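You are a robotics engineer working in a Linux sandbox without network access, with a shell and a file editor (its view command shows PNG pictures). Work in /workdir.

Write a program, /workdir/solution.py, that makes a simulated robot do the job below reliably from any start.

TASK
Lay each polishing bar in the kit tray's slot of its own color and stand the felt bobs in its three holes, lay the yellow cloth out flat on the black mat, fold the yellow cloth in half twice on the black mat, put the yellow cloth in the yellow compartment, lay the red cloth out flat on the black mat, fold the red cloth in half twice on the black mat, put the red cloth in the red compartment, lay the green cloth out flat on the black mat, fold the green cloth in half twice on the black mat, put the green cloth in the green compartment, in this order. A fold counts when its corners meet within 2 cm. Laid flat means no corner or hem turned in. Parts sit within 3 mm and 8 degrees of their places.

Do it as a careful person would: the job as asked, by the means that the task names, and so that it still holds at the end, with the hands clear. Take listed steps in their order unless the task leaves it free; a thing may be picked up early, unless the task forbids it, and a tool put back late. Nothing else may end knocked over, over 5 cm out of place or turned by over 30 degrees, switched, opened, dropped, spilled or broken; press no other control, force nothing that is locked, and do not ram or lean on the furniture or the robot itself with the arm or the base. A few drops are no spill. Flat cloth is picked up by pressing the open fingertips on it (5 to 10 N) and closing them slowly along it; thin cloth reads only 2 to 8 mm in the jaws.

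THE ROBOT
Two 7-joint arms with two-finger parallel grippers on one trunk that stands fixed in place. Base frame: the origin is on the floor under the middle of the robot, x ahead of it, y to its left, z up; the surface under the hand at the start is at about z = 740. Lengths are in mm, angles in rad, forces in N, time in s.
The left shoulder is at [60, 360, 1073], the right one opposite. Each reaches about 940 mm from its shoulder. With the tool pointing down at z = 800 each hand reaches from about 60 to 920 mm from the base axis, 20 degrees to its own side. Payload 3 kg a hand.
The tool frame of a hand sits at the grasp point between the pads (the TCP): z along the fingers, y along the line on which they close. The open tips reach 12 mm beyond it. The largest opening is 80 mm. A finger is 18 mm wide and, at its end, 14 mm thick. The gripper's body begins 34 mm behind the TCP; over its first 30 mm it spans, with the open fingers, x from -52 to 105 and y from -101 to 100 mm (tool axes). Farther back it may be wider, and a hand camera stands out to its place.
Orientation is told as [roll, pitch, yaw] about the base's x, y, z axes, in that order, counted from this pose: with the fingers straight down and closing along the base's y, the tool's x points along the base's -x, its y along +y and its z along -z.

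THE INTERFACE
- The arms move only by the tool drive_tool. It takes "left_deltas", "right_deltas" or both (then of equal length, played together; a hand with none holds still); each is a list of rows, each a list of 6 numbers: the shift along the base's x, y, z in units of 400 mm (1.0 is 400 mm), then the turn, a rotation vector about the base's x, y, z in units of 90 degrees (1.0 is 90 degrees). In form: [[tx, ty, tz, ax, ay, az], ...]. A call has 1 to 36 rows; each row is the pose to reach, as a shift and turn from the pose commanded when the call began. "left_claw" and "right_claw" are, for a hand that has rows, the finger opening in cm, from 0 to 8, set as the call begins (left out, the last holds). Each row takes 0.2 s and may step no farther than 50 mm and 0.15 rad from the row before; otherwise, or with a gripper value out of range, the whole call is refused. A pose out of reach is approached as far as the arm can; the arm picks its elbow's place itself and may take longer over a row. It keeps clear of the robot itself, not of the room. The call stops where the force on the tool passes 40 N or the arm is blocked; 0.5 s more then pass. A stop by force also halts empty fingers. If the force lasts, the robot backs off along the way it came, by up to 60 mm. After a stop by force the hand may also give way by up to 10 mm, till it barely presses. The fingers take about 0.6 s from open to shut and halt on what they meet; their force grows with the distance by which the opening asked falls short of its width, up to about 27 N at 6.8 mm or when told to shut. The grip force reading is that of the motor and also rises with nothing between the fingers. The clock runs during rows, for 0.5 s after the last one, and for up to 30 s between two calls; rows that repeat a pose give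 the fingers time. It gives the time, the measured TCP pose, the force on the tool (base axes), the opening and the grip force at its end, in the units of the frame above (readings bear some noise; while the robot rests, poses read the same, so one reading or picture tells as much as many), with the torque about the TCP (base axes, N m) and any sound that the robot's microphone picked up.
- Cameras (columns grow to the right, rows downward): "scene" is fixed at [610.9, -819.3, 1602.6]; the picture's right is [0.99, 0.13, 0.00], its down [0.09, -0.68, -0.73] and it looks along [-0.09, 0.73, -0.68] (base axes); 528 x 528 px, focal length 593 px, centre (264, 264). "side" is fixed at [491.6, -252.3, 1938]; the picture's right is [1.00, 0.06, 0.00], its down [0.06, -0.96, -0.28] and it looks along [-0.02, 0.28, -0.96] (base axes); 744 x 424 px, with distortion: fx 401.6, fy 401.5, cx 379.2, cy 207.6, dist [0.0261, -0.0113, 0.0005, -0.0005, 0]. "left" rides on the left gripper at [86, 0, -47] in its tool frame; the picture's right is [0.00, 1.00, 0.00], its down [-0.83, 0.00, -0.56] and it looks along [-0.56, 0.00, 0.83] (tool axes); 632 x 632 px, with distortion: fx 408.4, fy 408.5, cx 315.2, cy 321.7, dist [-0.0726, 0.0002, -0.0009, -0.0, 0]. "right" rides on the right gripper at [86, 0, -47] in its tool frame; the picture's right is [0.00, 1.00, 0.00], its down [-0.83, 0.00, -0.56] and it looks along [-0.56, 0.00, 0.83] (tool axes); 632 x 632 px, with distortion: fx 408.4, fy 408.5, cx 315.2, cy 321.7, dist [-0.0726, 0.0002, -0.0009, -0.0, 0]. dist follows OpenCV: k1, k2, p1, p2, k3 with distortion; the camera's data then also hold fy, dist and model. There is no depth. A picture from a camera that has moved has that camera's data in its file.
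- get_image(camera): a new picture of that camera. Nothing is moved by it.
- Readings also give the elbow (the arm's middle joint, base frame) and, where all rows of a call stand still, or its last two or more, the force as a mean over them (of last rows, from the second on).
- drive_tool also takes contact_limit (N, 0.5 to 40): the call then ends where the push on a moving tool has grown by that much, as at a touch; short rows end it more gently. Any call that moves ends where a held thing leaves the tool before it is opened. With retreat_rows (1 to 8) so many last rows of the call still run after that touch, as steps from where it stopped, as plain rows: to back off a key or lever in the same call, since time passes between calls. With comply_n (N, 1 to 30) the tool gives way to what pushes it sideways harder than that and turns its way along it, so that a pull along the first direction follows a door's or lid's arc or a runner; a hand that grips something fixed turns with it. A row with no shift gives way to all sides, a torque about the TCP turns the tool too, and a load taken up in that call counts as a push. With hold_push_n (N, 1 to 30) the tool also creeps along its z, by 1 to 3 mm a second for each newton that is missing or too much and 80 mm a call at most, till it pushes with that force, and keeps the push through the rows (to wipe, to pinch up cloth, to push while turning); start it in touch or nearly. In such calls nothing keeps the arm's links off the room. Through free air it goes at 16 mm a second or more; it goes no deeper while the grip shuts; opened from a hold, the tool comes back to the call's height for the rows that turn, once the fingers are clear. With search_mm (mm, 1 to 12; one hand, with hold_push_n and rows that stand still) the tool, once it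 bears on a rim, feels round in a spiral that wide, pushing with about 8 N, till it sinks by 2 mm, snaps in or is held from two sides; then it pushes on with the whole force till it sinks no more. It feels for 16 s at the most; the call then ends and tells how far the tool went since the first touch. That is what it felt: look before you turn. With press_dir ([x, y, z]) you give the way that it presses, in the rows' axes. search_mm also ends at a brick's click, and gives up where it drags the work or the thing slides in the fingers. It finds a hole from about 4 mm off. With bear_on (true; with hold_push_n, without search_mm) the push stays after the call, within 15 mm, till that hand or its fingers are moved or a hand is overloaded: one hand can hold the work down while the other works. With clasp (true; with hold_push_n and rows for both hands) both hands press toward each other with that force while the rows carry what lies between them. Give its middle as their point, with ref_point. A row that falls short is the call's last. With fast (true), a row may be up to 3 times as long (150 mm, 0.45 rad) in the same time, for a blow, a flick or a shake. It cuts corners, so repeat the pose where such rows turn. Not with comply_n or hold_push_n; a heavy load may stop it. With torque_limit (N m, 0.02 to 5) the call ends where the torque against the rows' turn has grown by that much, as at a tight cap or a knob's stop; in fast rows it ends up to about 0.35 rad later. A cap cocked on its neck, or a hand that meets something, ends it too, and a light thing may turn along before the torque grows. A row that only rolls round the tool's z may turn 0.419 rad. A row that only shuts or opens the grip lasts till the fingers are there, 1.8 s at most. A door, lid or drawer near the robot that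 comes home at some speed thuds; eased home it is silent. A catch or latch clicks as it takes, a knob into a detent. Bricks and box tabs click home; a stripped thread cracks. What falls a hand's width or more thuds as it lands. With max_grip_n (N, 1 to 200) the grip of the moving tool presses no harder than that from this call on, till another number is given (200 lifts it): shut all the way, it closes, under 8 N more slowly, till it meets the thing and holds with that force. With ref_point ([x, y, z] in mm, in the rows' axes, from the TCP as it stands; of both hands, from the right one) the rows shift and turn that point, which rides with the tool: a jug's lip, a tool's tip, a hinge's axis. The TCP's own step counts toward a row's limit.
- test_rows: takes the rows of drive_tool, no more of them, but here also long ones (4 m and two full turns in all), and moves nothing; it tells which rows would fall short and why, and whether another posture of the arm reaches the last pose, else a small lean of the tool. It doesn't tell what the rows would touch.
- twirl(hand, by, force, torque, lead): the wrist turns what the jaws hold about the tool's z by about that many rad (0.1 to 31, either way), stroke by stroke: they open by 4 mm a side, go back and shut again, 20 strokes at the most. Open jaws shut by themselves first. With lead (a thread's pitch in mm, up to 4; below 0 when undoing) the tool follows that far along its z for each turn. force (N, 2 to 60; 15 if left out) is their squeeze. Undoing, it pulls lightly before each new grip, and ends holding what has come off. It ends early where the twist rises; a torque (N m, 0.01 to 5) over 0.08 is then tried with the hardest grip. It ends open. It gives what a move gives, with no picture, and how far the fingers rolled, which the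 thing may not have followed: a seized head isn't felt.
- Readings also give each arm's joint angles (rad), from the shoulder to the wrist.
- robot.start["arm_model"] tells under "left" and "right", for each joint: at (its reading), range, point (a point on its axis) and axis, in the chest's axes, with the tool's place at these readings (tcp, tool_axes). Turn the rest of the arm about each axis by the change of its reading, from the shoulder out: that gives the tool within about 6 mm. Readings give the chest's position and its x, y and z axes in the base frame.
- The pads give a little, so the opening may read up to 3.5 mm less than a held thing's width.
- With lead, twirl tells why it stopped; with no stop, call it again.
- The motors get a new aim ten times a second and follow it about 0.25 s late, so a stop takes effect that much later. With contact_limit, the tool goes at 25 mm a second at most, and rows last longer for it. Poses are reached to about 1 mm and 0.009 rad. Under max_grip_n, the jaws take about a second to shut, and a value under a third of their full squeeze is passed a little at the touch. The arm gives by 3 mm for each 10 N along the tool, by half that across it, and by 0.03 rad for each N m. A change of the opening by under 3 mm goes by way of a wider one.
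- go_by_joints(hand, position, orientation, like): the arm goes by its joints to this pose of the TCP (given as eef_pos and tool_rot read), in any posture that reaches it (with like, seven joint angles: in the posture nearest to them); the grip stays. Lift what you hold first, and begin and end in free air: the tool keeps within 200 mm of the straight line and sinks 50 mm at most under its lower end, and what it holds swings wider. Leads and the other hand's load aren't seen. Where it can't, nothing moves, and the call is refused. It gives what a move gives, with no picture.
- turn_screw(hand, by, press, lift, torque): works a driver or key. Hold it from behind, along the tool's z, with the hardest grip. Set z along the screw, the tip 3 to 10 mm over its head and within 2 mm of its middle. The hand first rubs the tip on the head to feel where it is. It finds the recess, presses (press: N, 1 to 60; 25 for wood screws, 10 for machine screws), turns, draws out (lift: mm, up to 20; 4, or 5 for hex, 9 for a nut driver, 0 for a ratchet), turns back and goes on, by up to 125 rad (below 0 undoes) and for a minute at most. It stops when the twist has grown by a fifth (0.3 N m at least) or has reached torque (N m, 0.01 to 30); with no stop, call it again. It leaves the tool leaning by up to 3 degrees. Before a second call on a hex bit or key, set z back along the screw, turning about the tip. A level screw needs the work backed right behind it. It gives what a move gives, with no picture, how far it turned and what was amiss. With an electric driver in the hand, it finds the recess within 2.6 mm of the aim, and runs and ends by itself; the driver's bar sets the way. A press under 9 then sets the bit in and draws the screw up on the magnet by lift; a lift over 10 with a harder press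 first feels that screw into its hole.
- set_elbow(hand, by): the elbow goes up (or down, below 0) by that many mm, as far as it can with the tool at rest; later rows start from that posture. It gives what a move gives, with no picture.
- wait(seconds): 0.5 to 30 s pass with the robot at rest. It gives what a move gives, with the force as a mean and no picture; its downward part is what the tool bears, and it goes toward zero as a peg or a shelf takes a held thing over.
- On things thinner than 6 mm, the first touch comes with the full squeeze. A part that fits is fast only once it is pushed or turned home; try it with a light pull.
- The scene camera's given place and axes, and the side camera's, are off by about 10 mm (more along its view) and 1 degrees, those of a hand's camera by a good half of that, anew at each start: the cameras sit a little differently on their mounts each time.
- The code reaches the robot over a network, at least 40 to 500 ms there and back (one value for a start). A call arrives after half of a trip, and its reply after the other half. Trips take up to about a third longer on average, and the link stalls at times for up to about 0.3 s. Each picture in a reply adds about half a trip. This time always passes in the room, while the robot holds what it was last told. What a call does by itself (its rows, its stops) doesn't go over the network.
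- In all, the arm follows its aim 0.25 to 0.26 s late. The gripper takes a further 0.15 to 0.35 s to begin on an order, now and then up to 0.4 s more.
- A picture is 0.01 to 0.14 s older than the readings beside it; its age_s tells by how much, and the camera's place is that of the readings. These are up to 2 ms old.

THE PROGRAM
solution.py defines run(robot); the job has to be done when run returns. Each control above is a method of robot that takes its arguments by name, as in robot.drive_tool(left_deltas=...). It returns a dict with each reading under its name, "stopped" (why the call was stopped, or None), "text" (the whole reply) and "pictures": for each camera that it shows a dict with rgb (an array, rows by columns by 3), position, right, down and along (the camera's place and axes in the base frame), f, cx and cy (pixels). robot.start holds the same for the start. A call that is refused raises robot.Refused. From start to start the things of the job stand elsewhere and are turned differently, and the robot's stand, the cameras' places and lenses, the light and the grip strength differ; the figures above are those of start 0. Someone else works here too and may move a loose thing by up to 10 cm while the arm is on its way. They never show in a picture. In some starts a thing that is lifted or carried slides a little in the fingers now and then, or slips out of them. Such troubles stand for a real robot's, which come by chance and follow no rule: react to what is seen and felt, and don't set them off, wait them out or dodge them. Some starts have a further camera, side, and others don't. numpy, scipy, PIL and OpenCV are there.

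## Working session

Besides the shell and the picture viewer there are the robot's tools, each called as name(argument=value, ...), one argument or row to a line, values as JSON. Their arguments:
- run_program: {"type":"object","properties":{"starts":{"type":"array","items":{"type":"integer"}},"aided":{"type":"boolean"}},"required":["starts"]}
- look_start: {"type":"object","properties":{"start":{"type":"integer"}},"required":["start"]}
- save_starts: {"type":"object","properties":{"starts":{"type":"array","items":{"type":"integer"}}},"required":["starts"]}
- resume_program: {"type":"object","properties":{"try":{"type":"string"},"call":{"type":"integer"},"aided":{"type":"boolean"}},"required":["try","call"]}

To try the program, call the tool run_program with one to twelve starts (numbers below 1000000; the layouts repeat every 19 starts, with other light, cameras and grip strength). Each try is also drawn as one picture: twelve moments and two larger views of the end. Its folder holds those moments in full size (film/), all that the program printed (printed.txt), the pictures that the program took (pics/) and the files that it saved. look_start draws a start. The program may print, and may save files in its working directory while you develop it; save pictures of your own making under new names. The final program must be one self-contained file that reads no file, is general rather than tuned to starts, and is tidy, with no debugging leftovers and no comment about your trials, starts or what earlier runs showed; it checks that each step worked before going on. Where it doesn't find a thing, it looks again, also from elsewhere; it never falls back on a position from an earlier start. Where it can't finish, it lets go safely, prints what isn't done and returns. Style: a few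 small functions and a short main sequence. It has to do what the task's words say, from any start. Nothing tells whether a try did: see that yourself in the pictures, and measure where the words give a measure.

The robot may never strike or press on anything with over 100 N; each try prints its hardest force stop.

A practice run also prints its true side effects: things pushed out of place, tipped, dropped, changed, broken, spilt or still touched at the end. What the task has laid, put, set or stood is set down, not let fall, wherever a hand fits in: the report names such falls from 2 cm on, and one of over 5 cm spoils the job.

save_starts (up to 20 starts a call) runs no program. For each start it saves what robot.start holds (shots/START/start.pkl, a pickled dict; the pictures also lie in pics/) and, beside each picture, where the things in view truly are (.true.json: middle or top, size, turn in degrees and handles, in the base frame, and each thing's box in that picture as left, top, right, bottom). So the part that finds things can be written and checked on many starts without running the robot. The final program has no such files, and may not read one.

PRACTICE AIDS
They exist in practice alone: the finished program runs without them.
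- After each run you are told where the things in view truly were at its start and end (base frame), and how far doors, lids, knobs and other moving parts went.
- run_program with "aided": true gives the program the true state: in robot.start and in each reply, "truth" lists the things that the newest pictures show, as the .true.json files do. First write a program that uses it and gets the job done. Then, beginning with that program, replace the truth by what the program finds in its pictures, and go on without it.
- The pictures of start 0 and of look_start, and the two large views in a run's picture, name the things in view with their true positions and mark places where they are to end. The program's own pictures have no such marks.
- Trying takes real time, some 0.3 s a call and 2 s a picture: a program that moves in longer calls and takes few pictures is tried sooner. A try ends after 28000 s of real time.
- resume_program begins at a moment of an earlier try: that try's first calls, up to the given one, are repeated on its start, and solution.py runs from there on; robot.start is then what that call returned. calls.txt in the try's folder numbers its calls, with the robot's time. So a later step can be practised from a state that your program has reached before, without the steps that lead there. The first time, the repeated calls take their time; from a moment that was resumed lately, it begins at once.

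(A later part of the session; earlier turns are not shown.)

```bash
cd /workdir && cat src/d_spread.py
```

```text
# ---------------------------------------------------------------- seeing cloth

CLOTH, LAYER = 243.0, 1.4
MEET = 17.5  # the corners of a fold are to lie no farther apart than this


class Cloth:
    """A cloth's outline as seen from above."""

    def __init__(self, plan, mask):
        self.plan, self.mask = plan, mask
        self.share = mask.sum() * (plan.cell / CLOTH) ** 2
        self.edge = gaussian_filter1d(plan.place(outline(mask)), 1.0, axis=0, mode="wrap")
        self.middle = plan.place(np.argwhere(mask).mean(axis=0)[::-1])

    def foothold(self, hand, yaws, merit):
        """The place of highest merit where both open fingers stand on the cloth, and the tool's yaw."""
        depth = cv2.distanceTransform(self.mask.astype(np.uint8), cv2.DIST_L2, 5)
        cells = np.argwhere(self.mask)[::5]
        points, options = self.plan.place(cells[:, ::-1]), []
        worth = merit(points) - 3 * np.maximum(overreach(hand, points) + 30, 0)
        for yaw in yaws:
            reach = heading(yaw + PI / 2)[:2] * (PINCH / 2 + 7)
            footing = np.min([map_coordinates(depth, (cells + k * reach).T, order=0) for k in (-1, 0, 1)], axis=0)
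            score = worth + 10 * np.minimum(footing - 8, 0)
            options.append((score.max(), points[score.argmax()], yaw))
        return max(options, key=lambda option: option[0])[1:]

    def yaw(self, about):
        return wrap(box_round(self.edge)[3], PI / 2, about)

    def corners(self, ahead):
        """The two corners on the side that faces ahead: the one to the left of that way, and the other."""
        return [self.edge[np.argmax(self.edge @ (ahead + side * np.cross(UP, ahead)))] for side in (1, -1)]

    def quadrangle(self, about):
        """Where the straight lines along the four sides cross, and how far the outline strays from them."""
        lines = []
        for side in range(4):
            out = heading(self.yaw(about) + side * PI / 2)
            a, b = self.corners(out)
            lines.append(self.rim((a + b) / 2, out, 0.38 * norm(a - b)))
        corners = np.array([at(np.linalg.solve([m[:2], n[:2]], [m @ p, n @ q]), p[2])
                            for (p, m), (q, n) in zip(lines, lines[1:] + lines[:1])])
        stray = np.abs(np.max([(self.edge - p) @ n for p, n in lines], axis=0)).max()
        return corners, max(stray, cdist(corners, self.edge).min(axis=1).max())

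    def bluntness(self):
        """The greatest width of a corner just behind its tip."""
        widths = []
        for side in range(4):
            out = heading(self.yaw(0) + PI / 4 + side * PI / 2)
            reach = self.edge @ out
            widths.append(np.ptp(self.edge[reach > reach.max() - 4] @ np.cross(UP, out)))
        log('   blunt', np.array(widths))
        return max(widths)

    def fits(self, about, lengths, widths, slack):
        """Whether it is a neat rectangle whose sides along and across that bearing are within these limits."""
        try:
            corners, stray = self.quadrangle(about)
        except Trouble:
            return False
        sides = np.linalg.norm(corners - np.roll(corners, -1, axis=0), axis=1)
        log('   QUAD', sides, 'diag', norm(corners[0] - corners[2]), norm(corners[1] - corners[3]), 'stray', float(stray))
        return stray < slack and all(low < side < high for side, (low, high) in zip(sides, (lengths, widths) * 2))

    def is_flat(self):
        return self.fits(0, (234, 255), (234, 255), 9) and self.bluntness() < 17.5

    def is_packet(self, slack):
        """Whether it has the size of a cloth folded twice, and no layer at its sides ends short of the near hem."""
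        _, length, width, _ = box_round(self.edge)
        along, across, _ = (self.edge @ spin(UP * self.yaw(0))).T
        hem, half = (across[along < along.min() + depth] for depth in (MEET, CLOTH / 4))
        log('   PACKET %.3f' % self.share, length, width, float(hem.min() - half.min()), float(half.max() - hem.max()))
        return max(108 - width, length - 141, hem.min() - half.min() - 5, half.max() - hem.max() - 5) < slack

    def lies_on(self, mat):
        return np.abs(self.edge - mat)[:, :2].max() < MAT / 2 + 6

    def rim(self, point, out, reach=30):
        """Where the outline that faces out passes point, and the way it faces there."""
        along = np.cross(UP, out)
        a, b = (self.edge - point) @ along, (self.edge - point) @ out
        near = (np.abs(a) < reach) & (np.abs(b) < 45)
        if near.sum() < reach:
            raise Trouble("the cloth's edge is not where it should be")
        slope, offset = siegelslopes(b[near], a[near])
        return point + offset * out, unit(out - slope * along)


def see_cloth(picture, colour, near, reach=320):
    """The largest piece of this colour round near that is no mere marking, or None."""
    plan = Plan(picture, near, reach)
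    mask = opened(~opened(~(coloured(plan.rgb, colour) > 0), 7), 3)
    parts = [part for part in patches(mask, 5000) if opened(part, 25).sum() > 4500]
    return Cloth(plan, parts[0]) if parts else None


def view_mat(rig, mat, colour, hand="right"):
    """The cloth on the mat as this hand sees it."""
    if hand == "right":
        park(rig, "left")
    if abs(rig.state[hand + "_joint angles"][2]) > 0.75:
        park(rig, hand)
    travel(rig, hand, *rig.viewpoint(hand, mat, 400, outward(hand, 0, 0.3)), jaws=80, rest=1)
    cloth = see_cloth(rig.look(hand), colour, mat + 2 * UP)
    if not cloth:
        raise Trouble("the cloth is not on the mat")
    log('CLOTH %.3f' % cloth.share, *box_round(cloth.edge))
    return cloth


# ---------------------------------------------------------------- handling cloth

PINCH = 48.0  # the jaws' opening before a pinch
TUCK, HIGH_TUCK = -0.06, (0.1, -0.22)  # these leans keep the right hand's camera above the bars, and above the bobs
INSET, TAB = 14.0, 10.0  # a hem is pinched this far from its ends, and so much of it sticks out
NEAREST = 262.0  # the arms get no hem nearer to the robot than this
SKEW = 0.06  # a cloth laid at this angle leaves room for both arms at its near and far hems


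def pair(middle, yaw, span, lean=0.0):
    """Poses of the hands side by side, closing along yaw and leaning apart, both alike or each by its own angle."""
    return {hand: (middle + SIDE[hand] * span / 2 * heading(yaw + PI / 2), outward(hand, yaw, -angle))
            for hand, angle in zip(HANDS, np.broadcast_to(lean, 2))}


def stand(axes, opening):
    """How high the TCP is when the lowest edge of a finger touches a level."""
    return np.abs(axes[2]) @ vec(9, opening / 2 + 14, TIP)


def press(rig, hands, force):
    for _ in range(3):
        if not rig.stay(hands, 3, hold_push_n=force):
            return


def touch(rig, holds, surface, opening, force):
    """Set each hand's fingers down at its (point, axes) and press."""
    def above(height):
        return {hand: [(at(point, surface + stand(axes, opening) + height), axes)] for hand, (point, axes) in holds.items()}

    for hand, [(point, axes)] in sorted(above(11).items(), reverse=True):
        if norm(rig.tcp(hand) - point) > 65:
            travel(rig, hand, point + 60 * UP, axes, point[2] + 60, jaws=opening)
        elif abs(rig.width(hand) - opening) > 20:
            rig.stay([hand], jaws=opening)
    rig.move(above(11), jaws=opening, rest=1)
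    if any(norm(rig.tcp(hand) - point) > 8 for hand, [(point, _)] in above(11).items()):
        raise Trouble("the hands do not get to the cloth")
    rig.follow(above(4), step=5, rest=1)
    rig.follow(above(0.5), step=1.5)
    press(rig, holds, force)


def slide(rig, goals, force, step=5):
    """Push the pressing fingers to each hand's (point, axes), taking the cloth along."""
    for _ in range(5):
        ways = {hand: [(at(point, rig.tcp(hand)[2]), axes)] for hand, (point, axes) in goals.items()}
        if not rig.follow(ways, step=step, hold_push_n=force):
            return
        press(rig, goals, force)


def pinch(rig, holds, surface, force=7):
    """Press open fingers on the cloth at each hand's (point, axes), close them along it and raise them a little."""
    for opening in (PINCH, PINCH + 6, PINCH + 12):
        touch(rig, holds, surface, opening, force)
        for _ in range(3):
            if not rig.stay(holds, jaws=0, hold_push_n=force):
                break
            press(rig, holds, force)
        widths = {hand: rig.width(hand) for hand in holds}
        lift(rig, holds, 10)
        log('PINCH', opening, [(h[0], widths[h], rig.width(h)) for h in holds])
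        holds = {hand: pose for hand, pose in holds.items() if widths[hand] < 1.1 or rig.width(hand) < 0.7}
        if not holds:
            return
    raise Trouble("the fingers missed the cloth")


def let_go(rig, hands, sweep=np.zeros(3)):
    """Open the fingers, brush the pinched ridge over, and lift the hands."""
    rig.stay(hands, jaws=40)
    rig.move({hand: [(rig.tcp(hand) + sweep, None), (rig.tcp(hand) + 1.3 * sweep + 20 * UP, None),
                     (rig.tcp(hand) + 1.3 * sweep + 90 * UP, None)] for hand in hands}, step=20)


def held_span(rig):
    return norm((rig.tcp("left") - rig.tcp("right"))[:2])


def hang(rig, middle, yaw, span, lean=0.0):
    """Lift what both hands hold and carry it, turning as one, until it hangs from middle."""
    left, right = rig.tcp("left"), rig.tcp("right")
    first = np.r_[at((left + right) / 2, max(left[2], right[2], middle[2] - 60)), bearing(left - right) - PI / 2, held_span(rig)]
    stations = [pair(row[:3], *row[3:], lean)
                for row in np.linspace(first, np.r_[middle, yaw, span], 2 + int(abs(yaw - first[3]) / 0.3))[1:]]
    rig.move({hand: [(at(rig.tcp(hand), first[2]), None)] + [poses[hand] for poses in stations] for hand in HANDS},
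             step=35, ease=True, rest=2)
    if min(map(rig.width, HANDS)) < 0.6:
        raise Trouble("the cloth slipped out of the fingers")


def pull_taut(rig, most):
    """Draw the left hand away until the cloth between the hands is just tight; gives their distance."""
    line = unit(at(rig.tcp("left") - rig.tcp("right"), 0))
    rig.follow({"left": [(rig.tcp("left") + most * line, None)]}, step=2, contact_limit=3)
    return held_span(rig) - 3


def lay(rig, tail, yaw, forward, span, depth, lean=0.0, slack=0.0, lead=0.0, ending=((-18, 48), (14, 18))):
    """Let the cloth hang that deep between the hands and lay it from tail on, forward (1) or backward (-1) along yaw.

    Over the lead its lower end brushes the mat, so that all layers trail. The ending's stations give the hands' way
    from where the cloth would end, and their height. Gives the way it went.
    """
    ahead = forward * heading(yaw)
    hang(rig, tail - (15 + lead) * ahead + (depth + 75) * UP, yaw, span, lean)
    if slack:
        span = pull_taut(rig, slack)
    way = [(-lead, depth + TIP + lead / 6), (lead, depth + TIP - lead / 3)] + [(depth + on, up) for on, up in ending]
    stations = [pair(tail + along * ahead + up * UP, yaw, span, lean) for along, up in way]
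    rig.move({hand: [poses[hand] for poses in stations] for hand in HANDS}, step=20, ease=True)
    return ahead


# ---------------------------------------------------------------- spreading a cloth

HANG_AHEAD, HANG_HEIGHT = 495.0, 530.0  # there, before the robot and above the mat, both wrists turn freely


def watching(hand, apex, turn):
    """The pose from which a hand's camera looks level at a cloth that hangs from apex."""
    axes = outward(hand, -SIDE[hand] * turn, 0.6 - PI / 2)
    return apex - 300 * (unit(at(axes[:, 2], 0)) + UP), axes


def tip_rays(picture, colour, apex):
    """Rays to the three lowest tips in the outline of the cloth that hangs from apex."""
    parts = patches(opened(coloured(picture.rgb, colour) > 0, 3), 400)
    if not parts:
        raise Trouble("no cloth hangs from the hand")
    axis = picture.project(apex - np.outer(np.arange(40, 260, 20), UP))
    rays = picture.rays(min(map(outline, parts), key=lambda edge: cdist(axis, edge).min(axis=1).mean()))
    facing = unit(at(apex - picture.eye, 0))
    drop = -rays[:, 2] * ((apex - picture.eye) @ facing) / (rays @ facing)
    rays, drop = np.roll(rays, -drop.argmin(), axis=0), gaussian_filter1d(np.roll(drop, -drop.argmin()), 2)
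    return rays[sorted(find_peaks(drop, prominence=2)[0], key=lambda i: -drop[i])[:3]]


def lowest_tip(rig, holder, colour):
    """The lowest tip of the hanging cloth on which three pictures from the free hand agree."""
    free, apex, pictures = OTHER[holder], rig.tcp(holder), []
    for turn in (0.45, -0.3, 0.07):
        rig.go(free, *watching(free, apex, turn), jaws=80, rest=1)
        pictures.append(rig.look(free))
    eyes = [picture.eye for picture in pictures]
    tips = [meeting(eyes, rays) for rays in product(*(tip_rays(picture, colour, apex) for picture in pictures))]
    tips = [(point, miss) for point, miss in tips if norm((point - apex)[:2]) < 150 and norm(point - apex) < 370]
    if not tips:
        raise Trouble("the hanging cloth shows no tip")
    return min(tips, key=lambda tip: tip[0][2] + 6 * tip[1])[0]


def catch(rig, holder, colour):
    """Take the lowest tip of the hanging cloth with the free hand; gives the length between the hands."""
    free, apex = OTHER[holder], rig.tcp(holder)
    aside, level = vec(0, SIDE[free], 0), outward(free, 0, -PI / 2)
    for turn in (0, 1.2, -0.9):
        if turn:
            rig.move({holder: [(apex, outward(holder, SIDE[holder] * turn))], free: [watching(free, apex, 0.45)]}, ease=True)
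        goal = lowest_tip(rig, holder, colour) + 12 * UP
        log('TIP', goal - apex)
        rig.go(free, goal + 110 * aside, level, jaws=70, rest=1)
        rig.go(free, goal, step=35)
        rig.stay([free], jaws=0)
        if rig.width(free) > 0.6:
            return norm(goal - apex)
        rig.go(free, goal + 110 * aside, jaws=70)
    raise Trouble("the fingers missed the hanging cloth")


def hand_over(rig, holder, apex, length):
    """Bring the caught tip up to apex and let the holder go."""
    free, mirror, slack = OTHER[holder], vec(1, SIDE[holder], 1), np.clip(0.7 * length, 150, 200)
    rig.move({free: [(apex + mirror * vec(0, -90, -220), outward(free, 0, -0.8)),
                     (apex + mirror * vec(0, -20, -110), outward(free))],
              holder: [(apex + mirror * vec(0, slack - 120, -80), outward(holder)),
                       (apex + mirror * vec(0, slack - 20, -150), outward(holder, 0, -0.7))]}, ease=True)
    rig.stay([holder], jaws=70)
    rig.move({free: [(apex, outward(free))], holder: [watching(holder, apex, 0.45)]}, ease=True)
    if norm(rig.tcp(free) - apex) > 30:
        raise Trouble("the arm does not get the cloth up")


def find_cloth(rig, hand, colour, near):
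    def find(picture, target):
        rig.tray = see_tray(picture, rig.tray.insert) or rig.tray
        return see_cloth(picture, colour, target)

    return survey(rig, hand, near, find, "the cloth")


def pick_from_tray(rig, mat, cloth):
    """Pinch the cloth with the right hand where the fingers are clear of the tray's walls."""
    def room(points):
        offsets = (points[:, None] - list(rig.tray.floors.values())) @ spin(UP * rig.tray.yaw)
        return -((offsets[..., :2] / vec(11, 19)) ** 4).sum(axis=2).min(axis=1)

    point, yaw = cloth.foothold("right", [rig.tray.yaw + PI / 2], room)
    travel(rig, "right", at(point, rig.tray.insert[2] + 40), tool(yaw), jaws=PINCH, rest=1)
    pinch(rig, {"right": (point, tool(yaw))}, feel_down(rig, "right", at(point, mat[2] + TIP), None) - TIP)


def pick_cloth(rig, mat, colour):
    """Find the cloth and pinch it, if it can be, near its rim and away from the tray; gives the hand."""
    def merit(points):
        return cdist(points, [cloth.middle])[:, 0] + 3 * np.minimum(rig.tray.distance(points) - 70, 0)

    cloth = find_cloth(rig, "left", colour, mat + vec(90, 200, 10))
    if rig.tray.distance(cloth.middle) < 0:
        pick_from_tray(rig, mat, find_cloth(rig, "right", colour, cloth.middle))
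        return "right"
    point, yaw = cloth.foothold("left", np.linspace(-1.2, 0.9, 8), merit)
    pinch(rig, {"left": (point, tool(yaw))}, mat[2])
    return "left"


def take_diagonal(rig, mat, colour, holder):
    """Pass the cloth from hand to hand until they hold opposite corners; gives the distance between these."""
    apex, free = vec(HANG_AHEAD, mat[1] - 30, mat[2] + HANG_HEIGHT), OTHER[holder]
    rig.move({holder: [(at(rig.tcp(holder), mat[2] + 340), None), (apex, outward(holder))],
              free: [watching(free, apex, 0.45)]}, ease=True)
    length = catch(rig, holder, colour)
    for _ in range(4):
        hand_over(rig, holder, apex, length)
        holder = OTHER[holder]
        length = catch(rig, holder, colour)
        log('LEN', length)
        if length > 258:
            break
    return length + 15


def lay_triangle(rig, mat, colour, holder):
    """Lay the cloth doubled along its diagonal, the right hand keeping its corner; gives it as it lies."""
    for _ in range(3):
        span = take_diagonal(rig, mat, colour, holder)
        middle, holder = vec(max(mat[0] + 100, 578), mat[1] + span / 2 - 125, mat[2]), "right"
        rig.move({hand: [pose] for hand, pose in pair(middle + 330 * UP, 0, span).items()}, ease=True)
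        let_go(rig, ["left"], 20 * lay(rig, middle - vec(12, 0, 0), 0, -1, span, 178))
        cloth = view_mat(rig, mat, colour, "left")
        if cloth.share > 0.42:
            return cloth
    raise Trouble("the cloth stays rolled up")


def open_up(rig, mat, cloth):
    """Take the upper tip of the triangle with the left hand and lay the cloth as a square."""
    held = at(rig.tcp("right"), mat[2] + 2)
    tip = max(cloth.edge, key=lambda p: p[0] - 0.5 * abs(norm(p - held) - 235))
    hem = unit(held - tip)
    inward = np.cross(UP, hem) * np.sign(np.cross(UP, hem) @ (cloth.middle - tip))
    pinch(rig, {"left": (tip + 36 * inward + 20 * hem, outward("left", wrap(bearing(inward), PI)))}, mat[2])
    lay(rig, mat + vec(143, -10, 0), 0, -1, 208, 200, slack=30, ending=((0, 48), (18, 24)))
    let_go(rig, HANDS)


def hem_holds(ends, inside):
    """Poses of the hands at a hem's left and right ends, shifted that far ahead."""
    yaw = bearing(ends[0] - ends[1]) - PI / 2
    return pair(sum(ends) / 2 + inside * heading(yaw), yaw, norm(ends[0] - ends[1]) - 2 * INSET, TUCK)


def spot(mat, ahead=0.0):
    """A point on the line along which a cloth is laid out."""
    return mat + vec(0, -4, 0) + ahead * heading(SKEW)


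def lay_anew(rig, mat, cloth):
    """Lift the cloth by its far hem and lay it down forward; this hem ends folded under."""
    pinch(rig, hem_holds(cloth.corners(heading(cloth.yaw(0))), -TAB - PINCH / 2), mat[2])
    depth, drag = CLOTH - TAB - PINCH, 50
    ahead = lay(rig, spot(mat, MAT / 2 - depth - drag), SKEW, 1, held_span(rig) - 4, depth, HIGH_TUCK, slack=24,
                ending=((drag - 32, 48), (drag, 19)))
    let_go(rig, HANDS, 22 * ahead)


def draw(rig, mat, cloth):
    """Press the near corners with shut fingers and draw them to the mat's near edge; this unrolls the far hem."""
    inside, force, reach = 18, 5, min(MAT / 2 - 7, mat[0] - NEAREST)
    touch(rig, hem_holds(cloth.corners(-heading(cloth.yaw(0)))[::-1], inside), mat[2], 4, force)
    slide(rig, pair(spot(mat, inside - reach), SKEW, held_span(rig) + 3, TUCK), force)
    lift(rig, HANDS, 40)


def lay_flat(rig, mat, colour):
    """Spread the cloth on the mat; gives it as it lies."""
    open_up(rig, mat, lay_triangle(rig, mat, colour, pick_cloth(rig, mat, colour)))
    cloth = view_mat(rig, mat, colour)
    for _ in range(2):
        if cloth.share < 0.55:
            break
        lay_anew(rig, mat, cloth)
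        cloth = view_mat(rig, mat, colour)
        if cloth.share < 0.75:
            continue
        draw(rig, mat, cloth)
        cloth = view_mat(rig, mat, colour)
        log('   BL', cloth.bluntness(), np.abs(cloth.edge - mat)[:, :2].max())
        if cloth.is_flat() and cloth.lies_on(mat):
            log('FLAT!')
            return cloth
        if cloth.share > 0.97 and cloth.bluntness() > 20:
            raise Trouble("a corner is turned in")
    raise Trouble("the cloth does not lie flat")
```

```bash
cd /workdir && cat tmp/cb2.py && cat tmp/f2.py && cat tmp/cb.py && cat off.py
```

```text
from off import *
import off; off.log=lambda *a:0
import sys,re
R=[]
P=lambda h,l:np.array(eval(re.search(r' %s(\[[^\]]*\])'%h,l)[1]))
for f in sorted(glob.glob(f'runs/{sys.argv[1]}_start*/log.txt')):
    T=open(f).read(); s=re.search(r'start(\d+)',f)[1]; d=f[:-8]; mat=vec(*eval(re.search(r'\nmat (\S+)',T)[1]))
    for blk in T.split('\nVARIANT ')[1:]:
        L=blk.split('\n'); ii=[i for i,l in enumerate(L) if l.startswith('BARED')]; col=L[0].split()[0]
        if not ii: continue
        M=L[ii[-1]:]; pin=[eval(l[l.index('[('):]) for l in M if l.startswith('PINCH')]
        if not pin: continue
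        pr=[l for l in M if 'fold_again/pinch/touch/press' in l][0]; l,r=P('l',pr),P('r',pr); u=unit(at(l-r,0)); v=np.cross(UP,u); D=[]
        for i in (ii[0],ii[-1]):
            p=load(f'{d}/s{int(L[i-1].split()[1]):03d}.pkl'); a=np.arange(-30,35,.5)
            m=coloured(p.sample(at(l,mat[2]+4)+a[:,None,None]*u+np.r_[-38:-24,24:38][:,None]*v),col)>0
            D.append(m.mean(axis=1).sum()*.5-30)
        pk=[l.split() for l in M if l.startswith('   PACKET')]; cl=[float(l.split()[1]) for l in M if l.startswith('CLAMP')]
        res='T' if cl and cl[0]>4.85 else 'n' if cl else 'b' if pk else 'm'
        if res=='n' and ' 2.60 ' in L[0]: res='?'
        R.append((D[1],D[0],pin[0][0][2],res,col[0],len(pin)))
R.sort()
for lo,hi in ((-9,2),(2,4),(4,7),(7,10),(10,13),(13,16),(16,40)):
    A=[r for r in R if lo<=r[0]<hi]; print(lo,hi,'before %.1f'%np.mean([r[1] for r in A]),' '.join('%s%s%.1f'%(r[3],r[4],r[2]) for r in sorted(A,key=lambda r:r[2])))
import glob,re,sys,numpy as np
R=[]
P=lambda h,l:np.array(eval(re.search(r' %s(\[[^\]]*\])'%h,l)[1]))
W=lambda h,l:float(re.search(r' %s\[[^\]]*\] F\S+ w([\d.]+)'%h,l)[1])
for f in sorted(glob.glob(f'runs/{sys.argv[1]}_start*/log.txt')):
    T=open(f).read(); s=re.search(r'start(\d+)',f)[1]
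    for blk in T.split('\nVARIANT ')[1:]:
        L=blk.split('\n'); ii=[i for i,l in enumerate(L) if l.startswith('BARED')]
        if not ii: continue
        M=L[ii[-1]:]; pin=[eval(l[l.index('[('):]) for l in M if l.startswith('PINCH')]
        if not pin: continue
        st=''.join(re.search(r'\((\w)',l)[1] for l in M if 'fold_again/pinch' in l and 'stopped' in l)
        pr=[l for l in M if 'fold_again/pinch/touch/press' in l][0]
        tl=[l for l in M if 'fold_again/lay/pull_taut' in l]; hl=[l for l in M if 'fold_again/lay/hang' in l]
        o=' '.join('%s%.1f/%.1f'%x for p in pin for x in p)+' z%.1f %s'%(P('l',pr)[2]-750,st and '!'+st)
        if tl: o+=' sp%.0f>%.0f%s w%.1f'%(np.linalg.norm(P('l',hl[0])-P('r',hl[0])),np.linalg.norm(P('l',tl[0])-P('r',hl[0])),'*'*('stopped' in tl[0]),W('l',tl[0]))
        pk=[l.split() for l in M if l.startswith('   PACKET')]; cl=[float(l.split()[1]) for l in M if l.startswith('CLAMP')]; g=[float(l.split()[1]) for l in M if l.startswith('GAP')]
        res='THICK' if cl and cl[0]>4.85 else 'thin' if cl else 'bad' if pk else 'miss'
        if pk: o+=' P%dx%db%d'%(float(pk[0][2]),float(pk[0][3]),max(map(float,pk[0][4:])))
        if g: o+=' G%d'%g[0]
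        R.append((','.join(L[0].split()[1:]) if len(sys.argv)>2 else '',res,L[0][0],s,'B%d'%float(M[0].split()[3]),o))
for r in sorted(R): print(*r)
from off import *
import off; off.log=lambda *a:0
import sys,re
R=[]
P=lambda h,l:np.array(eval(re.search(r' %s(\[[^\]]*\])'%h,l)[1]))
for f in sorted(glob.glob(f'runs/{sys.argv[1]}_start*/log.txt')):
    T=open(f).read(); s=re.search(r'start(\d+)',f)[1]; d=f[:-8]; mat=vec(*eval(re.search(r'\nmat (\S+)',T)[1]))
    for blk in T.split('\nVARIANT ')[1:]:
        L=blk.split('\n'); ii=[i for i,l in enumerate(L) if l.startswith('BARED')]; col=L[0].split()[0]
        if not ii: continue
        M=L[ii[-1]:]; pin=[eval(l[l.index('[('):]) for l in M if l.startswith('PINCH')]
        if not pin: continue
        n=int(L[ii[-1]-1].split()[1]); pr=[l for l in M if 'fold_again/pinch/touch/press' in l][0]; l,r=P('l',pr),P('r',pr)
        p=load(f'{d}/s{n:03d}.pkl'); u=unit(at(l-r,0)); v=np.cross(UP,u)
        g=at(l,mat[2]+4)+np.arange(30,-140,-.6)[:,None,None]*u+np.arange(85,-85,-.6)[:,None]*v
        im=bgr(p.sample(g)); cv2.line(im,(90,50),(194,50),(255,0,255),1)
        R.append((pin[0][0][2],f'{s}:{n} w{pin[0][0][2]}',im))
R.sort(key=lambda r:r[0]); R=R[:16]+R[-16:]
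sheet([r[2] for r in R],8,200,labels=[r[1] for r in R])
"""offline helpers"""
import glob, pickle, os
exec(''.join(open(f).read() for f in sorted(glob.glob('/workdir/src/[a-y]_*.py'))),globals())
def log(*a): print(*[np.round(x,1) if isinstance(x,np.ndarray) else x for x in a])
def load(path,mount=None,gains=None):
    d=pickle.load(open(path,'rb'))
    if d['rgb'].ndim<3: d['rgb']=cv2.imdecode(d['rgb'],1)
    st=d['state']; h=d['cam']; place=vec(*st[h+'_eef_pos'])+tool(*st[h+'_tool_rot'][::-1])@d.get('place',vec(86,0,-47)) if h in HANDS else vec(*d['position'])
    p=Picture(d,place,d.get('mount',np.zeros(6)) if mount is None else mount,d.get('gains',np.ones(3)) if gains is None else gains); p.d=d; p.path=path
    return p
def pics(run,who=None):
    out=[]
    for f in sorted(glob.glob(f'/workdir/runs/{run}/s[0-9]*.pkl')):
        d=pickle.load(open(f,'rb'))
        if who is None or who in d.get('who',''): out.append(load(f))
    return out
def bgr(rgb): return np.clip(rgb,0,255).astype(np.uint8)[:,:,::-1].copy()
def sheet(ims,cols=4,size=400,out='/workdir/tmp/m.png',labels=None):
    o=[]
    for i,im in enumerate(ims):
        h,w=im.shape[:2]; s=size/max(h,w); im=cv2.resize(im,(int(w*s),int(h*s)),interpolation=cv2.INTER_AREA if s<1 else cv2.INTER_CUBIC)
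        c=np.zeros((size,size,3),np.uint8); c[:im.shape[0],:im.shape[1]]=im
        if labels: cv2.putText(c,str(labels[i]),(3,14),0,.5,(255,0,255),1)
        o.append(c)
    while len(o)%cols: o.append(o[0]*0)
    cv2.imwrite(out,np.vstack([np.hstack(o[i:i+cols]) for i in range(0,len(o),cols)]))

def hsv(rgb):
    hue, saturation, value = cv2.split(cv2.cvtColor(cv2.GaussianBlur(rgb, (0, 0), 0.8), cv2.COLOR_RGB2HSV))
    return np.where(hue > 240, hue - 360, hue), saturation, value
```

```bash
cd /workdir && sed -i 's/R.append((D\[1\],D\[0\],pin\[0\]\[0\]\[2\],res,col\[0\],len(pin)))/R.append((D[1],D[0],pin[0][0][2],res,str(len(ii)-1)+":",len(pin)))/' tmp/cb2.py && ./py tmp/cb2.py '02[789]'
```

```text
-9 2 before 2.8 b1:0.0 T1:0.0 b1:0.3 n1:1.6 b1:1.6 b1:1.8 ?1:2.0 n1:2.3 T1:2.6 T1:2.8 ?1:2.8 T1:2.9 n1:3.0 T1:3.0 T1:3.1 T1:3.1
2 4 before 3.6 T2:0.1 n1:1.7 T1:1.7 n1:2.1 T1:2.3 ?2:2.3 T2:2.3 T2:2.5 T1:2.9
4 7 before 5.4 m2:0.1 T1:1.9 T1:2.1 n1:2.3 T1:2.5 ?1:2.6 b1:3.1 n1:3.1 T1:3.1 b1:3.2
7 10 before 4.3 T1:0.5 T1:1.9 T1:2.3 T1:2.5 T1:2.7 ?1:2.7
10 13 before 6.1 T1:0.0 b2:0.2 n1:1.1 n1:1.7 b1:1.7 n1:1.9 T1:1.9 n1:2.0 n1:2.4 b1:2.4 ?1:2.4 n1:2.5 T1:2.7 b1:2.7 T1:2.8 ?1:3.1 T1:3.2 T1:3.3 T1:3.4
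13 16 before 7.1 T1:0.0 n1:1.7 b1:1.8 n1:1.8 T1:1.8 n1:1.9 n1:2.0 T1:2.1 b2:2.1 ?1:2.1 b1:2.2 T1:2.3 T1:2.4 m2:2.4 T1:2.4 ?2:2.4 T1:2.5 m1:2.5 ?1:2.6 T1:2.6 n1:2.7 b1:2.7 b1:2.8 b1:2.8 T1:3.0 T1:3.0 T1:3.6 T1:3.8
16 40 before 5.6 n1:0.1 b2:1.5 n1:1.6 b4:1.6 b1:1.6 T1:1.7 b2:1.8 b3:1.8 b1:1.9 ?2:2.0 T2:2.0 T1:2.0 m1:2.0 b2:2.0 m1:2.1 b2:2.1 n1:2.2 ?2:2.2 b1:2.2 b1:2.3 b2:2.5 n2:2.6 n1:2.7 T1:2.9 n1:3.6 n1:7.3
```

```bash
cd /workdir && cat src/c_parts.py
```

```text
# ---------------------------------------------------------------- getting about

REST_JOINTS = vec(-0.1, -0.5, 0, 2.6, 0, 1.1, -1.7)
SURVEY = ((0, 0, 380, 0), (-110, 0, 380, 2.9), (0, 0, 480, 0), (-60, 170, 450, 0), (-60, -170, 450, 0),
          (-200, 0, 450, 0), (-200, 250, 450, 0), (-100, -400, 450, 0))  # dx, dy, distance, yaw


def overreach(hand, point):
    """How far beyond the easy reach of an upright tool a point on the table lies."""
    return np.linalg.norm(point[..., :2] - vec(60, SIDE[hand] * 360), axis=-1) - 780


def park(rig, hand):
    """Send a hand to its rest and untwist its arm."""
    point, axes = rest_pose(hand)
    if norm(rig.tcp(hand) - point) > 10:
        rig.move({hand: [(at(rig.tcp(hand), max(rig.tcp(hand)[2], 900)), None), (point, axes)]})
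    if np.abs(rig.state[hand + "_joint angles"] - REST_JOINTS).max() > 0.7:
        try:
            rig.state = rig.robot.go_by_joints(hand=hand, position=point.tolist(),
                                               orientation=[0, 0, -SIDE[hand] * PI / 2], like=REST_JOINTS.tolist())
        except rig.robot.Refused:
            print(f"the {hand} arm stays as it is bent")


def travel(rig, hand, point, axes, clear=890, **options):
    """Go there by way of a height that clears everything on the table, turning the way that the wrist can."""
    here, way = rig.tcp(hand), []
    if norm((point - here)[:2]) > 30:
        way = [(at(end, clear), turned) for end, turned in ((here, None), (point, axes)) if end[2] < clear]
    if np.ptp([wrap(bearing(-a[:, 0]), about=-SIDE[hand] * PI / 2) for a in (rig.axes(hand), axes)]) > 2.8:
        way.insert(int(here[2] < clear), (at((here + point) / 2, max(clear, (here[2] + point[2]) / 2)), outward(hand)))
    rig.move({hand: way + [(point, axes)]}, **options)


def lift(rig, hands, height):
    """Raise the hands, also where leaving the surface jolts them."""
    goals = {hand: [(rig.tcp(hand) + height * UP, None)] for hand in hands}
    for _ in range(3):
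        if not rig.follow(goals, step=20):
            return


def feel_down(rig, hand, point, axes, force=3):
    """Lower the hand toward point until it touches something; gives the height reached."""
    rig.follow({hand: [(point, axes)]}, contact_limit=force, step=5)
    return rig.tcp(hand)[2]


def survey(rig, hand, near, find, what):
    """Look for something from one place after another; find takes the picture and the point looked at."""
    park(rig, OTHER[hand])
    for dx, dy, distance, yaw in SURVEY:
        target = near + vec(dx, dy, 0)
        axes = tool(-SIDE[hand] * yaw, np.interp(target[0], [520, 720], [0.45, 0.1]))
        travel(rig, hand, *rig.viewpoint(hand, target, distance, axes), rest=1)
        found = find(rig.look(hand), target)
        if found:
            return found
    raise Trouble(f"{what} is not in sight")


# ---------------------------------------------------------------- bars and bobs

# face: length, width and slack of the top as seen; levels: its likely heights; grip: the TCP's depth below it;
# sink: how deep the part goes into its seat; play: how far the top of a seated one may lie off the middle
Kind = namedtuple("Kind", "hand face levels width height grip sink play")
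BAR = Kind("left", (89, 27, 5), (24, 52), 28.0, 24.0, -2.0, 11.0, 2.9)
BOB = Kind("right", (16.5, 16, 3.2), (58, 82), 18.0, 52.0, 14.0, 20.0, 5.0)
FALLEN_BOB = BOB._replace(face=(21, 13.5, 5), levels=(16, 44))
BAR_COLOURS = ("brown", "white", "blue")
TRAY_HEIGHT, TRAY_FLOOR = 34.0, 6.0
SLOT_PITCH, MARK_TO_SLOT, CELL = 52.0, 63.0, 166.0
CELLS = {"yellow": (-1, 0), "red": (-1, -1), "green": (0, -1)}  # counted from the cell with the slots


class Tray:
    """The kit tray, known from the coloured mark before each slot in a picture."""

    def __init__(self, picture, marks):
        self.picture, self.marks = picture, marks
        self.yaw = wrap(box_round(np.array(list(marks.values())))[3] + PI / 2, PI)
        ahead, across, row = heading(self.yaw), heading(self.yaw + PI / 2), np.mean(list(marks.values()), axis=0)
        self.insert = row + MARK_TO_SLOT * ahead
        self.seats = {colour: self.insert + across * SLOT_PITCH * round((mark - row) @ across / SLOT_PITCH)
                      for colour, mark in marks.items()}
        self.seats.update({hole: self.insert + MARK_TO_SLOT * ahead + across * SLOT_PITCH * (hole - 1) for hole in range(3)})
        self.floors = {colour: self.insert + CELL * (i * ahead + j * across) + (TRAY_FLOOR - TRAY_HEIGHT) * UP
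                       for colour, (i, j) in CELLS.items()}

    def offset(self, point):
        return (point - self.insert) @ spin(UP * self.yaw)

    def distance(self, points):
        """How far outside the tray's outline points lie."""
        return np.abs(self.offset(points)[..., :2] + CELL / 2).max(axis=-1) - CELL - 5

    def filled(self, kind, seat):
        """Whether the picture shows a part's top where that of a seated one belongs."""
        top = self.seats[seat] + (kind.height - kind.sink) * UP
        found = faces(Plan(self.picture, top, 70, 0.6), seat if kind is BAR else "white", *kind.face)
        log('  FILLED', seat, *[middle - top for middle, _ in found])
        return any(norm(middle - top) < kind.play for middle, _ in found)


def see_tray(picture, near):
    plan = Plan(picture, near, 200, 0.6)
    for marks in product(*([middle for middle, _ in faces(plan, colour, 25, 21, 3.5)] for colour in BAR_COLOURS)):
        gaps = sorted(norm(a - b) for a, b in combinations(marks, 2))
        if np.allclose(gaps, vec(1, 1, 2) * SLOT_PITCH, atol=2.5):
            return Tray(picture, dict(zip(BAR_COLOURS, marks)))
    return None


def find_tray(rig, hand, mat):
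    rig.tray = survey(rig, hand, mat + vec(110, -250, TRAY_HEIGHT - MAT_THICK), see_tray, "the tray")
    return rig.tray


def locate(rig, kinds, colour, near, wanted, what):
    """Kind, top and bearing of the wanted parts, placed in space by two pictures; near is a point on the table."""
    hand = kinds[0].hand

    def find(first, target):
        rig.go(hand, rig.tcp(hand) - vec(0, SIDE[hand] * 130, 0), rest=1)
        second, found = rig.look(hand), []
        for kind, level in ((kind, level) for kind in kinds for level in kind.levels):
            tops = (faces(Plan(p, at(target, near[2] + level), 250, 0.8), colour, *kind.face) for p in (first, second))
            for (a, yaw), (b, other_yaw) in product(*tops):
                top, miss = meeting([first.eye, second.eye], [unit(a - first.eye), unit(b - second.eye)])
                if abs(top[2] - a[2]) < 7 and level == kind.levels[0]:
                    top = (a + b) / 2
                if miss < 2.5 and abs(top[2] - a[2]) < 16 and wanted(kind, top):
                    log('  SEEN', what, kind.face[0], top, a, b, miss)
                    found.append((kind, top, (yaw + wrap(other_yaw, PI, yaw)) / 2))
        return found

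    return survey(rig, hand, near + vec(0, SIDE[hand] * 65, kinds[0].levels[0]), find, what)


def grasp(rig, hand, point, yaw, opening, shortfall=5):
    """Lower the open fingers to point and shut them if they get there, leaning no more than the reach asks for."""
    axes = tool(yaw, -np.clip(overreach(hand, point) / 170, 0, 0.4) * np.sign(np.cos(yaw)))
    travel(rig, hand, point + 44 * UP, axes, point[2] + 80, jaws=opening, rest=1)
    for height in (38, 32):  # short, slow moves take up the play of the arm
        rig.go(hand, point + height * UP, axes, step=3)
    reached = feel_down(rig, hand, point, axes, 5) < point[2] + shortfall
    if reached:
        rig.go(hand, rig.tcp(hand) + UP * bool(rig.state["stopped"]), jaws=0)
    if not reached or rig.width(hand) < 3:
        release(rig, hand, opening)
    return reached and rig.width(hand) < opening - 2


def release(rig, hand, opening):
    rig.stay([hand], jaws=opening)
    lift(rig, [hand], 70)


def set_down(rig, hand, point, axes, opening):
    """Carry what the hand holds to where the TCP is about at point, and let go when it touches."""
    travel(rig, hand, point + 24 * UP, axes, step=35, rest=2)
    feel_down(rig, hand, point - 10 * UP, axes, 4)
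    release(rig, hand, opening)


def lower_into(rig, kind, place, axes):
    """Lower the held part, whose foot is about at the rim when the TCP is at place, and feel it in to its full depth."""
    hand, beside = kind.hand, place + 140 / kind.width * axes[:, 1]
    for spiral in (4, 7, 12):
        rig.move({hand: [(at(rig.tcp(hand), max(rig.tcp(hand)[2], place[2] + 22)), None), (beside + 22 * UP, axes)]},
                 step=25, rest=1)
        rim = feel_down(rig, hand, beside - 12 * UP, axes, 2.5)
        if rig.width(hand) < kind.width - 6:
            raise Trouble("the part slipped out of the fingers")
        rig.move({hand: [(at(beside, rim + 4), axes), (at(place, rim + 4), axes)]}, step=5, rest=1)
        peek(rig, 'HELD')
        if feel_down(rig, hand, at(place, rim - kind.sink - 6), axes) > rim - kind.sink + 2:
            log('  sunk', rim - place[2], rim - rig.tcp(hand)[2])
            rig.stay([hand], 2, hold_push_n=10, search_mm=spiral, press_dir=[0, 0, -1])
        log('  DEPTH', spiral, rim - place[2], at(place, rim) - rig.tcp(hand))
        if rig.tcp(hand)[2] < rim - kind.sink + 3:
            return
    raise Trouble("the part does not go in")


def seat_part(rig, mat, tray, kind, top, yaw, seat):
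    """Take the held part, whose top and bearing are these, to its seat; one that does not go in is set on the mat."""
    hand, first_axes = kind.hand, rig.axes(kind.hand)
    grip = (rig.tcp(hand) - top) @ spin(UP * yaw) + kind.height * UP
    try:
        lift(rig, [hand], kind.sink + 40)
        over = tray.insert + vec(-8, 0, grip[2] + 42)
        rig.go(hand, over, spin(UP * (tray.yaw - yaw)) @ first_axes, step=35, ease=True, rest=1)
        tray = see_tray(rig.look(hand), tray.insert) or find_tray(rig, hand, mat)
        place, axes = tray.seats[seat] + spin(UP * tray.yaw) @ grip, spin(UP * (tray.yaw - yaw)) @ first_axes
        rig.go(hand, place + 42 * UP, axes, step=35)
        lower_into(rig, kind, place, axes)
    except Trouble:
        if rig.width(hand) > kind.width - 6:
            set_down(rig, hand, mat + vec(80, 0, grip[2]), spin(-UP * yaw) @ first_axes, kind.width + 9)
        raise
    release(rig, hand, kind.width + 8)
    peek(rig, 'RESULT')
    if not find_tray(rig, hand, mat).filled(kind, seat):
        raise Trouble("the part is not in its place")


def roll_over(rig, mat):
    """Set the bar, held on its side, on the mat and roll it onto its broad face with a fingertip."""
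    top = mat + vec(80, 0, BAR.width)
    set_down(rig, "left", top + 3 * UP, tool(), BAR.width + 9)
    rig.go("left", top + vec(0, 10, TIP + 6), tool(), jaws=0, rest=1)
    rig.stay(["left"], 3, hold_push_n=4)
    rig.follow({"left": [(rig.tcp("left") + vec(0, 30, 0), None)]}, step=3, hold_push_n=4)
    lift(rig, ["left"], 60)


def lay_bar(rig, mat, colour):
    tray = find_tray(rig, "left", mat)

    def no_slot_floor(_, top):
        return top[2] > tray.insert[2] or max(abs(tray.offset(top)[:2])) > CELL / 2

    _, top, yaw = locate(rig, [BAR], colour, mat + vec(220, -90, -MAT_THICK), no_slot_floor, f"the {colour} bar")[0]
    grips = (top + along * heading(yaw) - BAR.grip * UP for along in (0, -18, 18))
    if not any(grasp(rig, "left", point, wrap(yaw, PI), BAR.width + 8) for point in grips):
        raise Trouble("the fingers missed the bar")
    if rig.width("left") < BAR.width - 3:
        roll_over(rig, mat)
        raise Trouble("the bar lay on its side")
    seat_part(rig, mat, tray, BAR, top, wrap(yaw, PI), colour)


def take_standing(rig, mat, top, others):
    """Grip a standing bob with the fingers clear of its neighbours and the hand clear of the wall; gives the yaw."""
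    def room(yaw):
        fingers = [top + side * 20 * heading(yaw + PI / 2) for side in (1, -1)]
        return min([28] + [norm(finger - other) for finger in fingers for other in others]) - abs(yaw)

    yaws = [yaw for yaw in (0.35, -0.35, 0.7, -0.7) if top[0] + 52 * np.cos(yaw) + 101 * abs(np.sin(yaw)) < mat[0] + 410]
    yaw = max([0.0] + yaws, key=room)
    if not grasp(rig, "right", top - BOB.grip * UP, yaw, BOB.width + 8):
        raise Trouble("the fingers missed the bob")
    return yaw


def fetch_fallen(rig, mat, top, yaw):
    """Lay a fallen bob on the mat, held across its head, across its shank or end to end, wherever the fingers fit."""
    for along, turn, opening in ((0, 0, 28), (25, 0, 20), (-25, 0, 20), (14, PI / 2, 66), (-14, PI / 2, 66)):
        if grasp(rig, "right", top + along * heading(yaw) - 9 * UP, wrap(yaw + turn, PI, 0.45), opening, 14):
            log('  FALLEN', along, turn, rig.width('right'))
            return set_down(rig, "right", mat + TIP * UP, tool(turn), opening)
    raise Trouble("the fingers missed the fallen bob")


def lying_bob(rig, mat):
    """Middle, length and head's direction of the bob on the mat; one that stands on its head is tipped over first."""
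    for _ in range(3):
        travel(rig, "left", *rig.viewpoint("left", mat, 280, outward("left", 0, 0.55)), jaws=80, rest=1)
        plan = Plan(rig.look("left"), mat + BOB.width / 2 * UP, 125, 0.5)
        grey = cv2.GaussianBlur(plan.rgb.mean(axis=2), (0, 0), 1.5)
        for part in patches(grey > 1.6 * np.median(grey), 600)[:1]:
            middle, length, _, yaw = box_round(plan.place(outline(part)))
            heavy = plan.place(np.argwhere(part).mean(axis=0)[::-1]) - middle
            log('  LYING', middle, length, yaw, heavy)
            if abs(length - BOB.height) < 8:
                return middle, length, heading(yaw) * np.sign(heavy @ heading(yaw))
            shank = at(middle, mat[2] + TIP + 34)
            travel(rig, "left", shank + vec(0, 30, 0), outward("left"), jaws=0, rest=1)
            rig.go("left", shank - vec(0, 20, 0), step=5)
    raise Trouble("no bob lies on the mat")


def set_upright(rig, mat):
    """Take the bob that lies on the mat by its shank and pass it to the right hand upright; gives its top."""
    park(rig, "right")
    middle, length, head = lying_bob(rig, mat)
    if not grasp(rig, "left", middle - 18 * head, wrap(bearing(head), about=-1.1), 24, 9):
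        raise Trouble("the fingers missed the bob on the mat")
    top = (middle + (length / 2 - 1) * head - rig.tcp("left")) @ rig.axes("left")
    lift(rig, ["left"], 120)
    rig.move({"left": [(mat + 170 * UP, outward("left")), (mat + 200 * UP, outward("left", 0, -PI / 2))]}, rest=2)
    top = rig.tcp("left") + rig.axes("left") @ (top * vec(1, 0, 1))
    rig.move({"right": [(top + vec(0, -120, 90), outward("right")), (top + 40 * UP, None)]}, jaws=36, rest=2)
    peek(rig, 'PASS')
    feel_down(rig, "right", top - BOB.grip * UP, None, 5)
    rig.stay(["right"], jaws=0)
    rig.stay(["left"], jaws=30)
    rig.go("left", rig.tcp("left") + vec(0, 120, 0))
    park(rig, "left")
    return top


def stand_bob(rig, mat, hole):
    tray, table = find_tray(rig, "right", mat), mat[2] - MAT_THICK
    placed = [tray.seats[other] for other in range(3) if tray.filled(BOB, other)]
    if any(seat is tray.seats[hole] for seat in placed):
        return

    def loose(kind, top):
        upright = top[2] > table + (76 if tray.distance(top) < 0 else 48)
        return upright == (kind is BOB) and all(norm((top - p)[:2]) > 13 for p in placed + [tray.marks["white"]])

    bobs = locate(rig, [BOB, FALLEN_BOB], "white", at(mat + vec(270, -240, 0), table), loose, "a felt bob")
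    kind, top, yaw = min(bobs, key=lambda bob: (bob[0] is BOB, bob[1][0]))
    if kind is BOB:
        yaw = take_standing(rig, mat, top, [other for _, other, _ in bobs if other is not top])
    else:
        fetch_fallen(rig, mat, top, yaw)
        top, yaw = set_upright(rig, mat), PI / 2
    seat_part(rig, mat, tray, BOB, top, yaw, hole)
```

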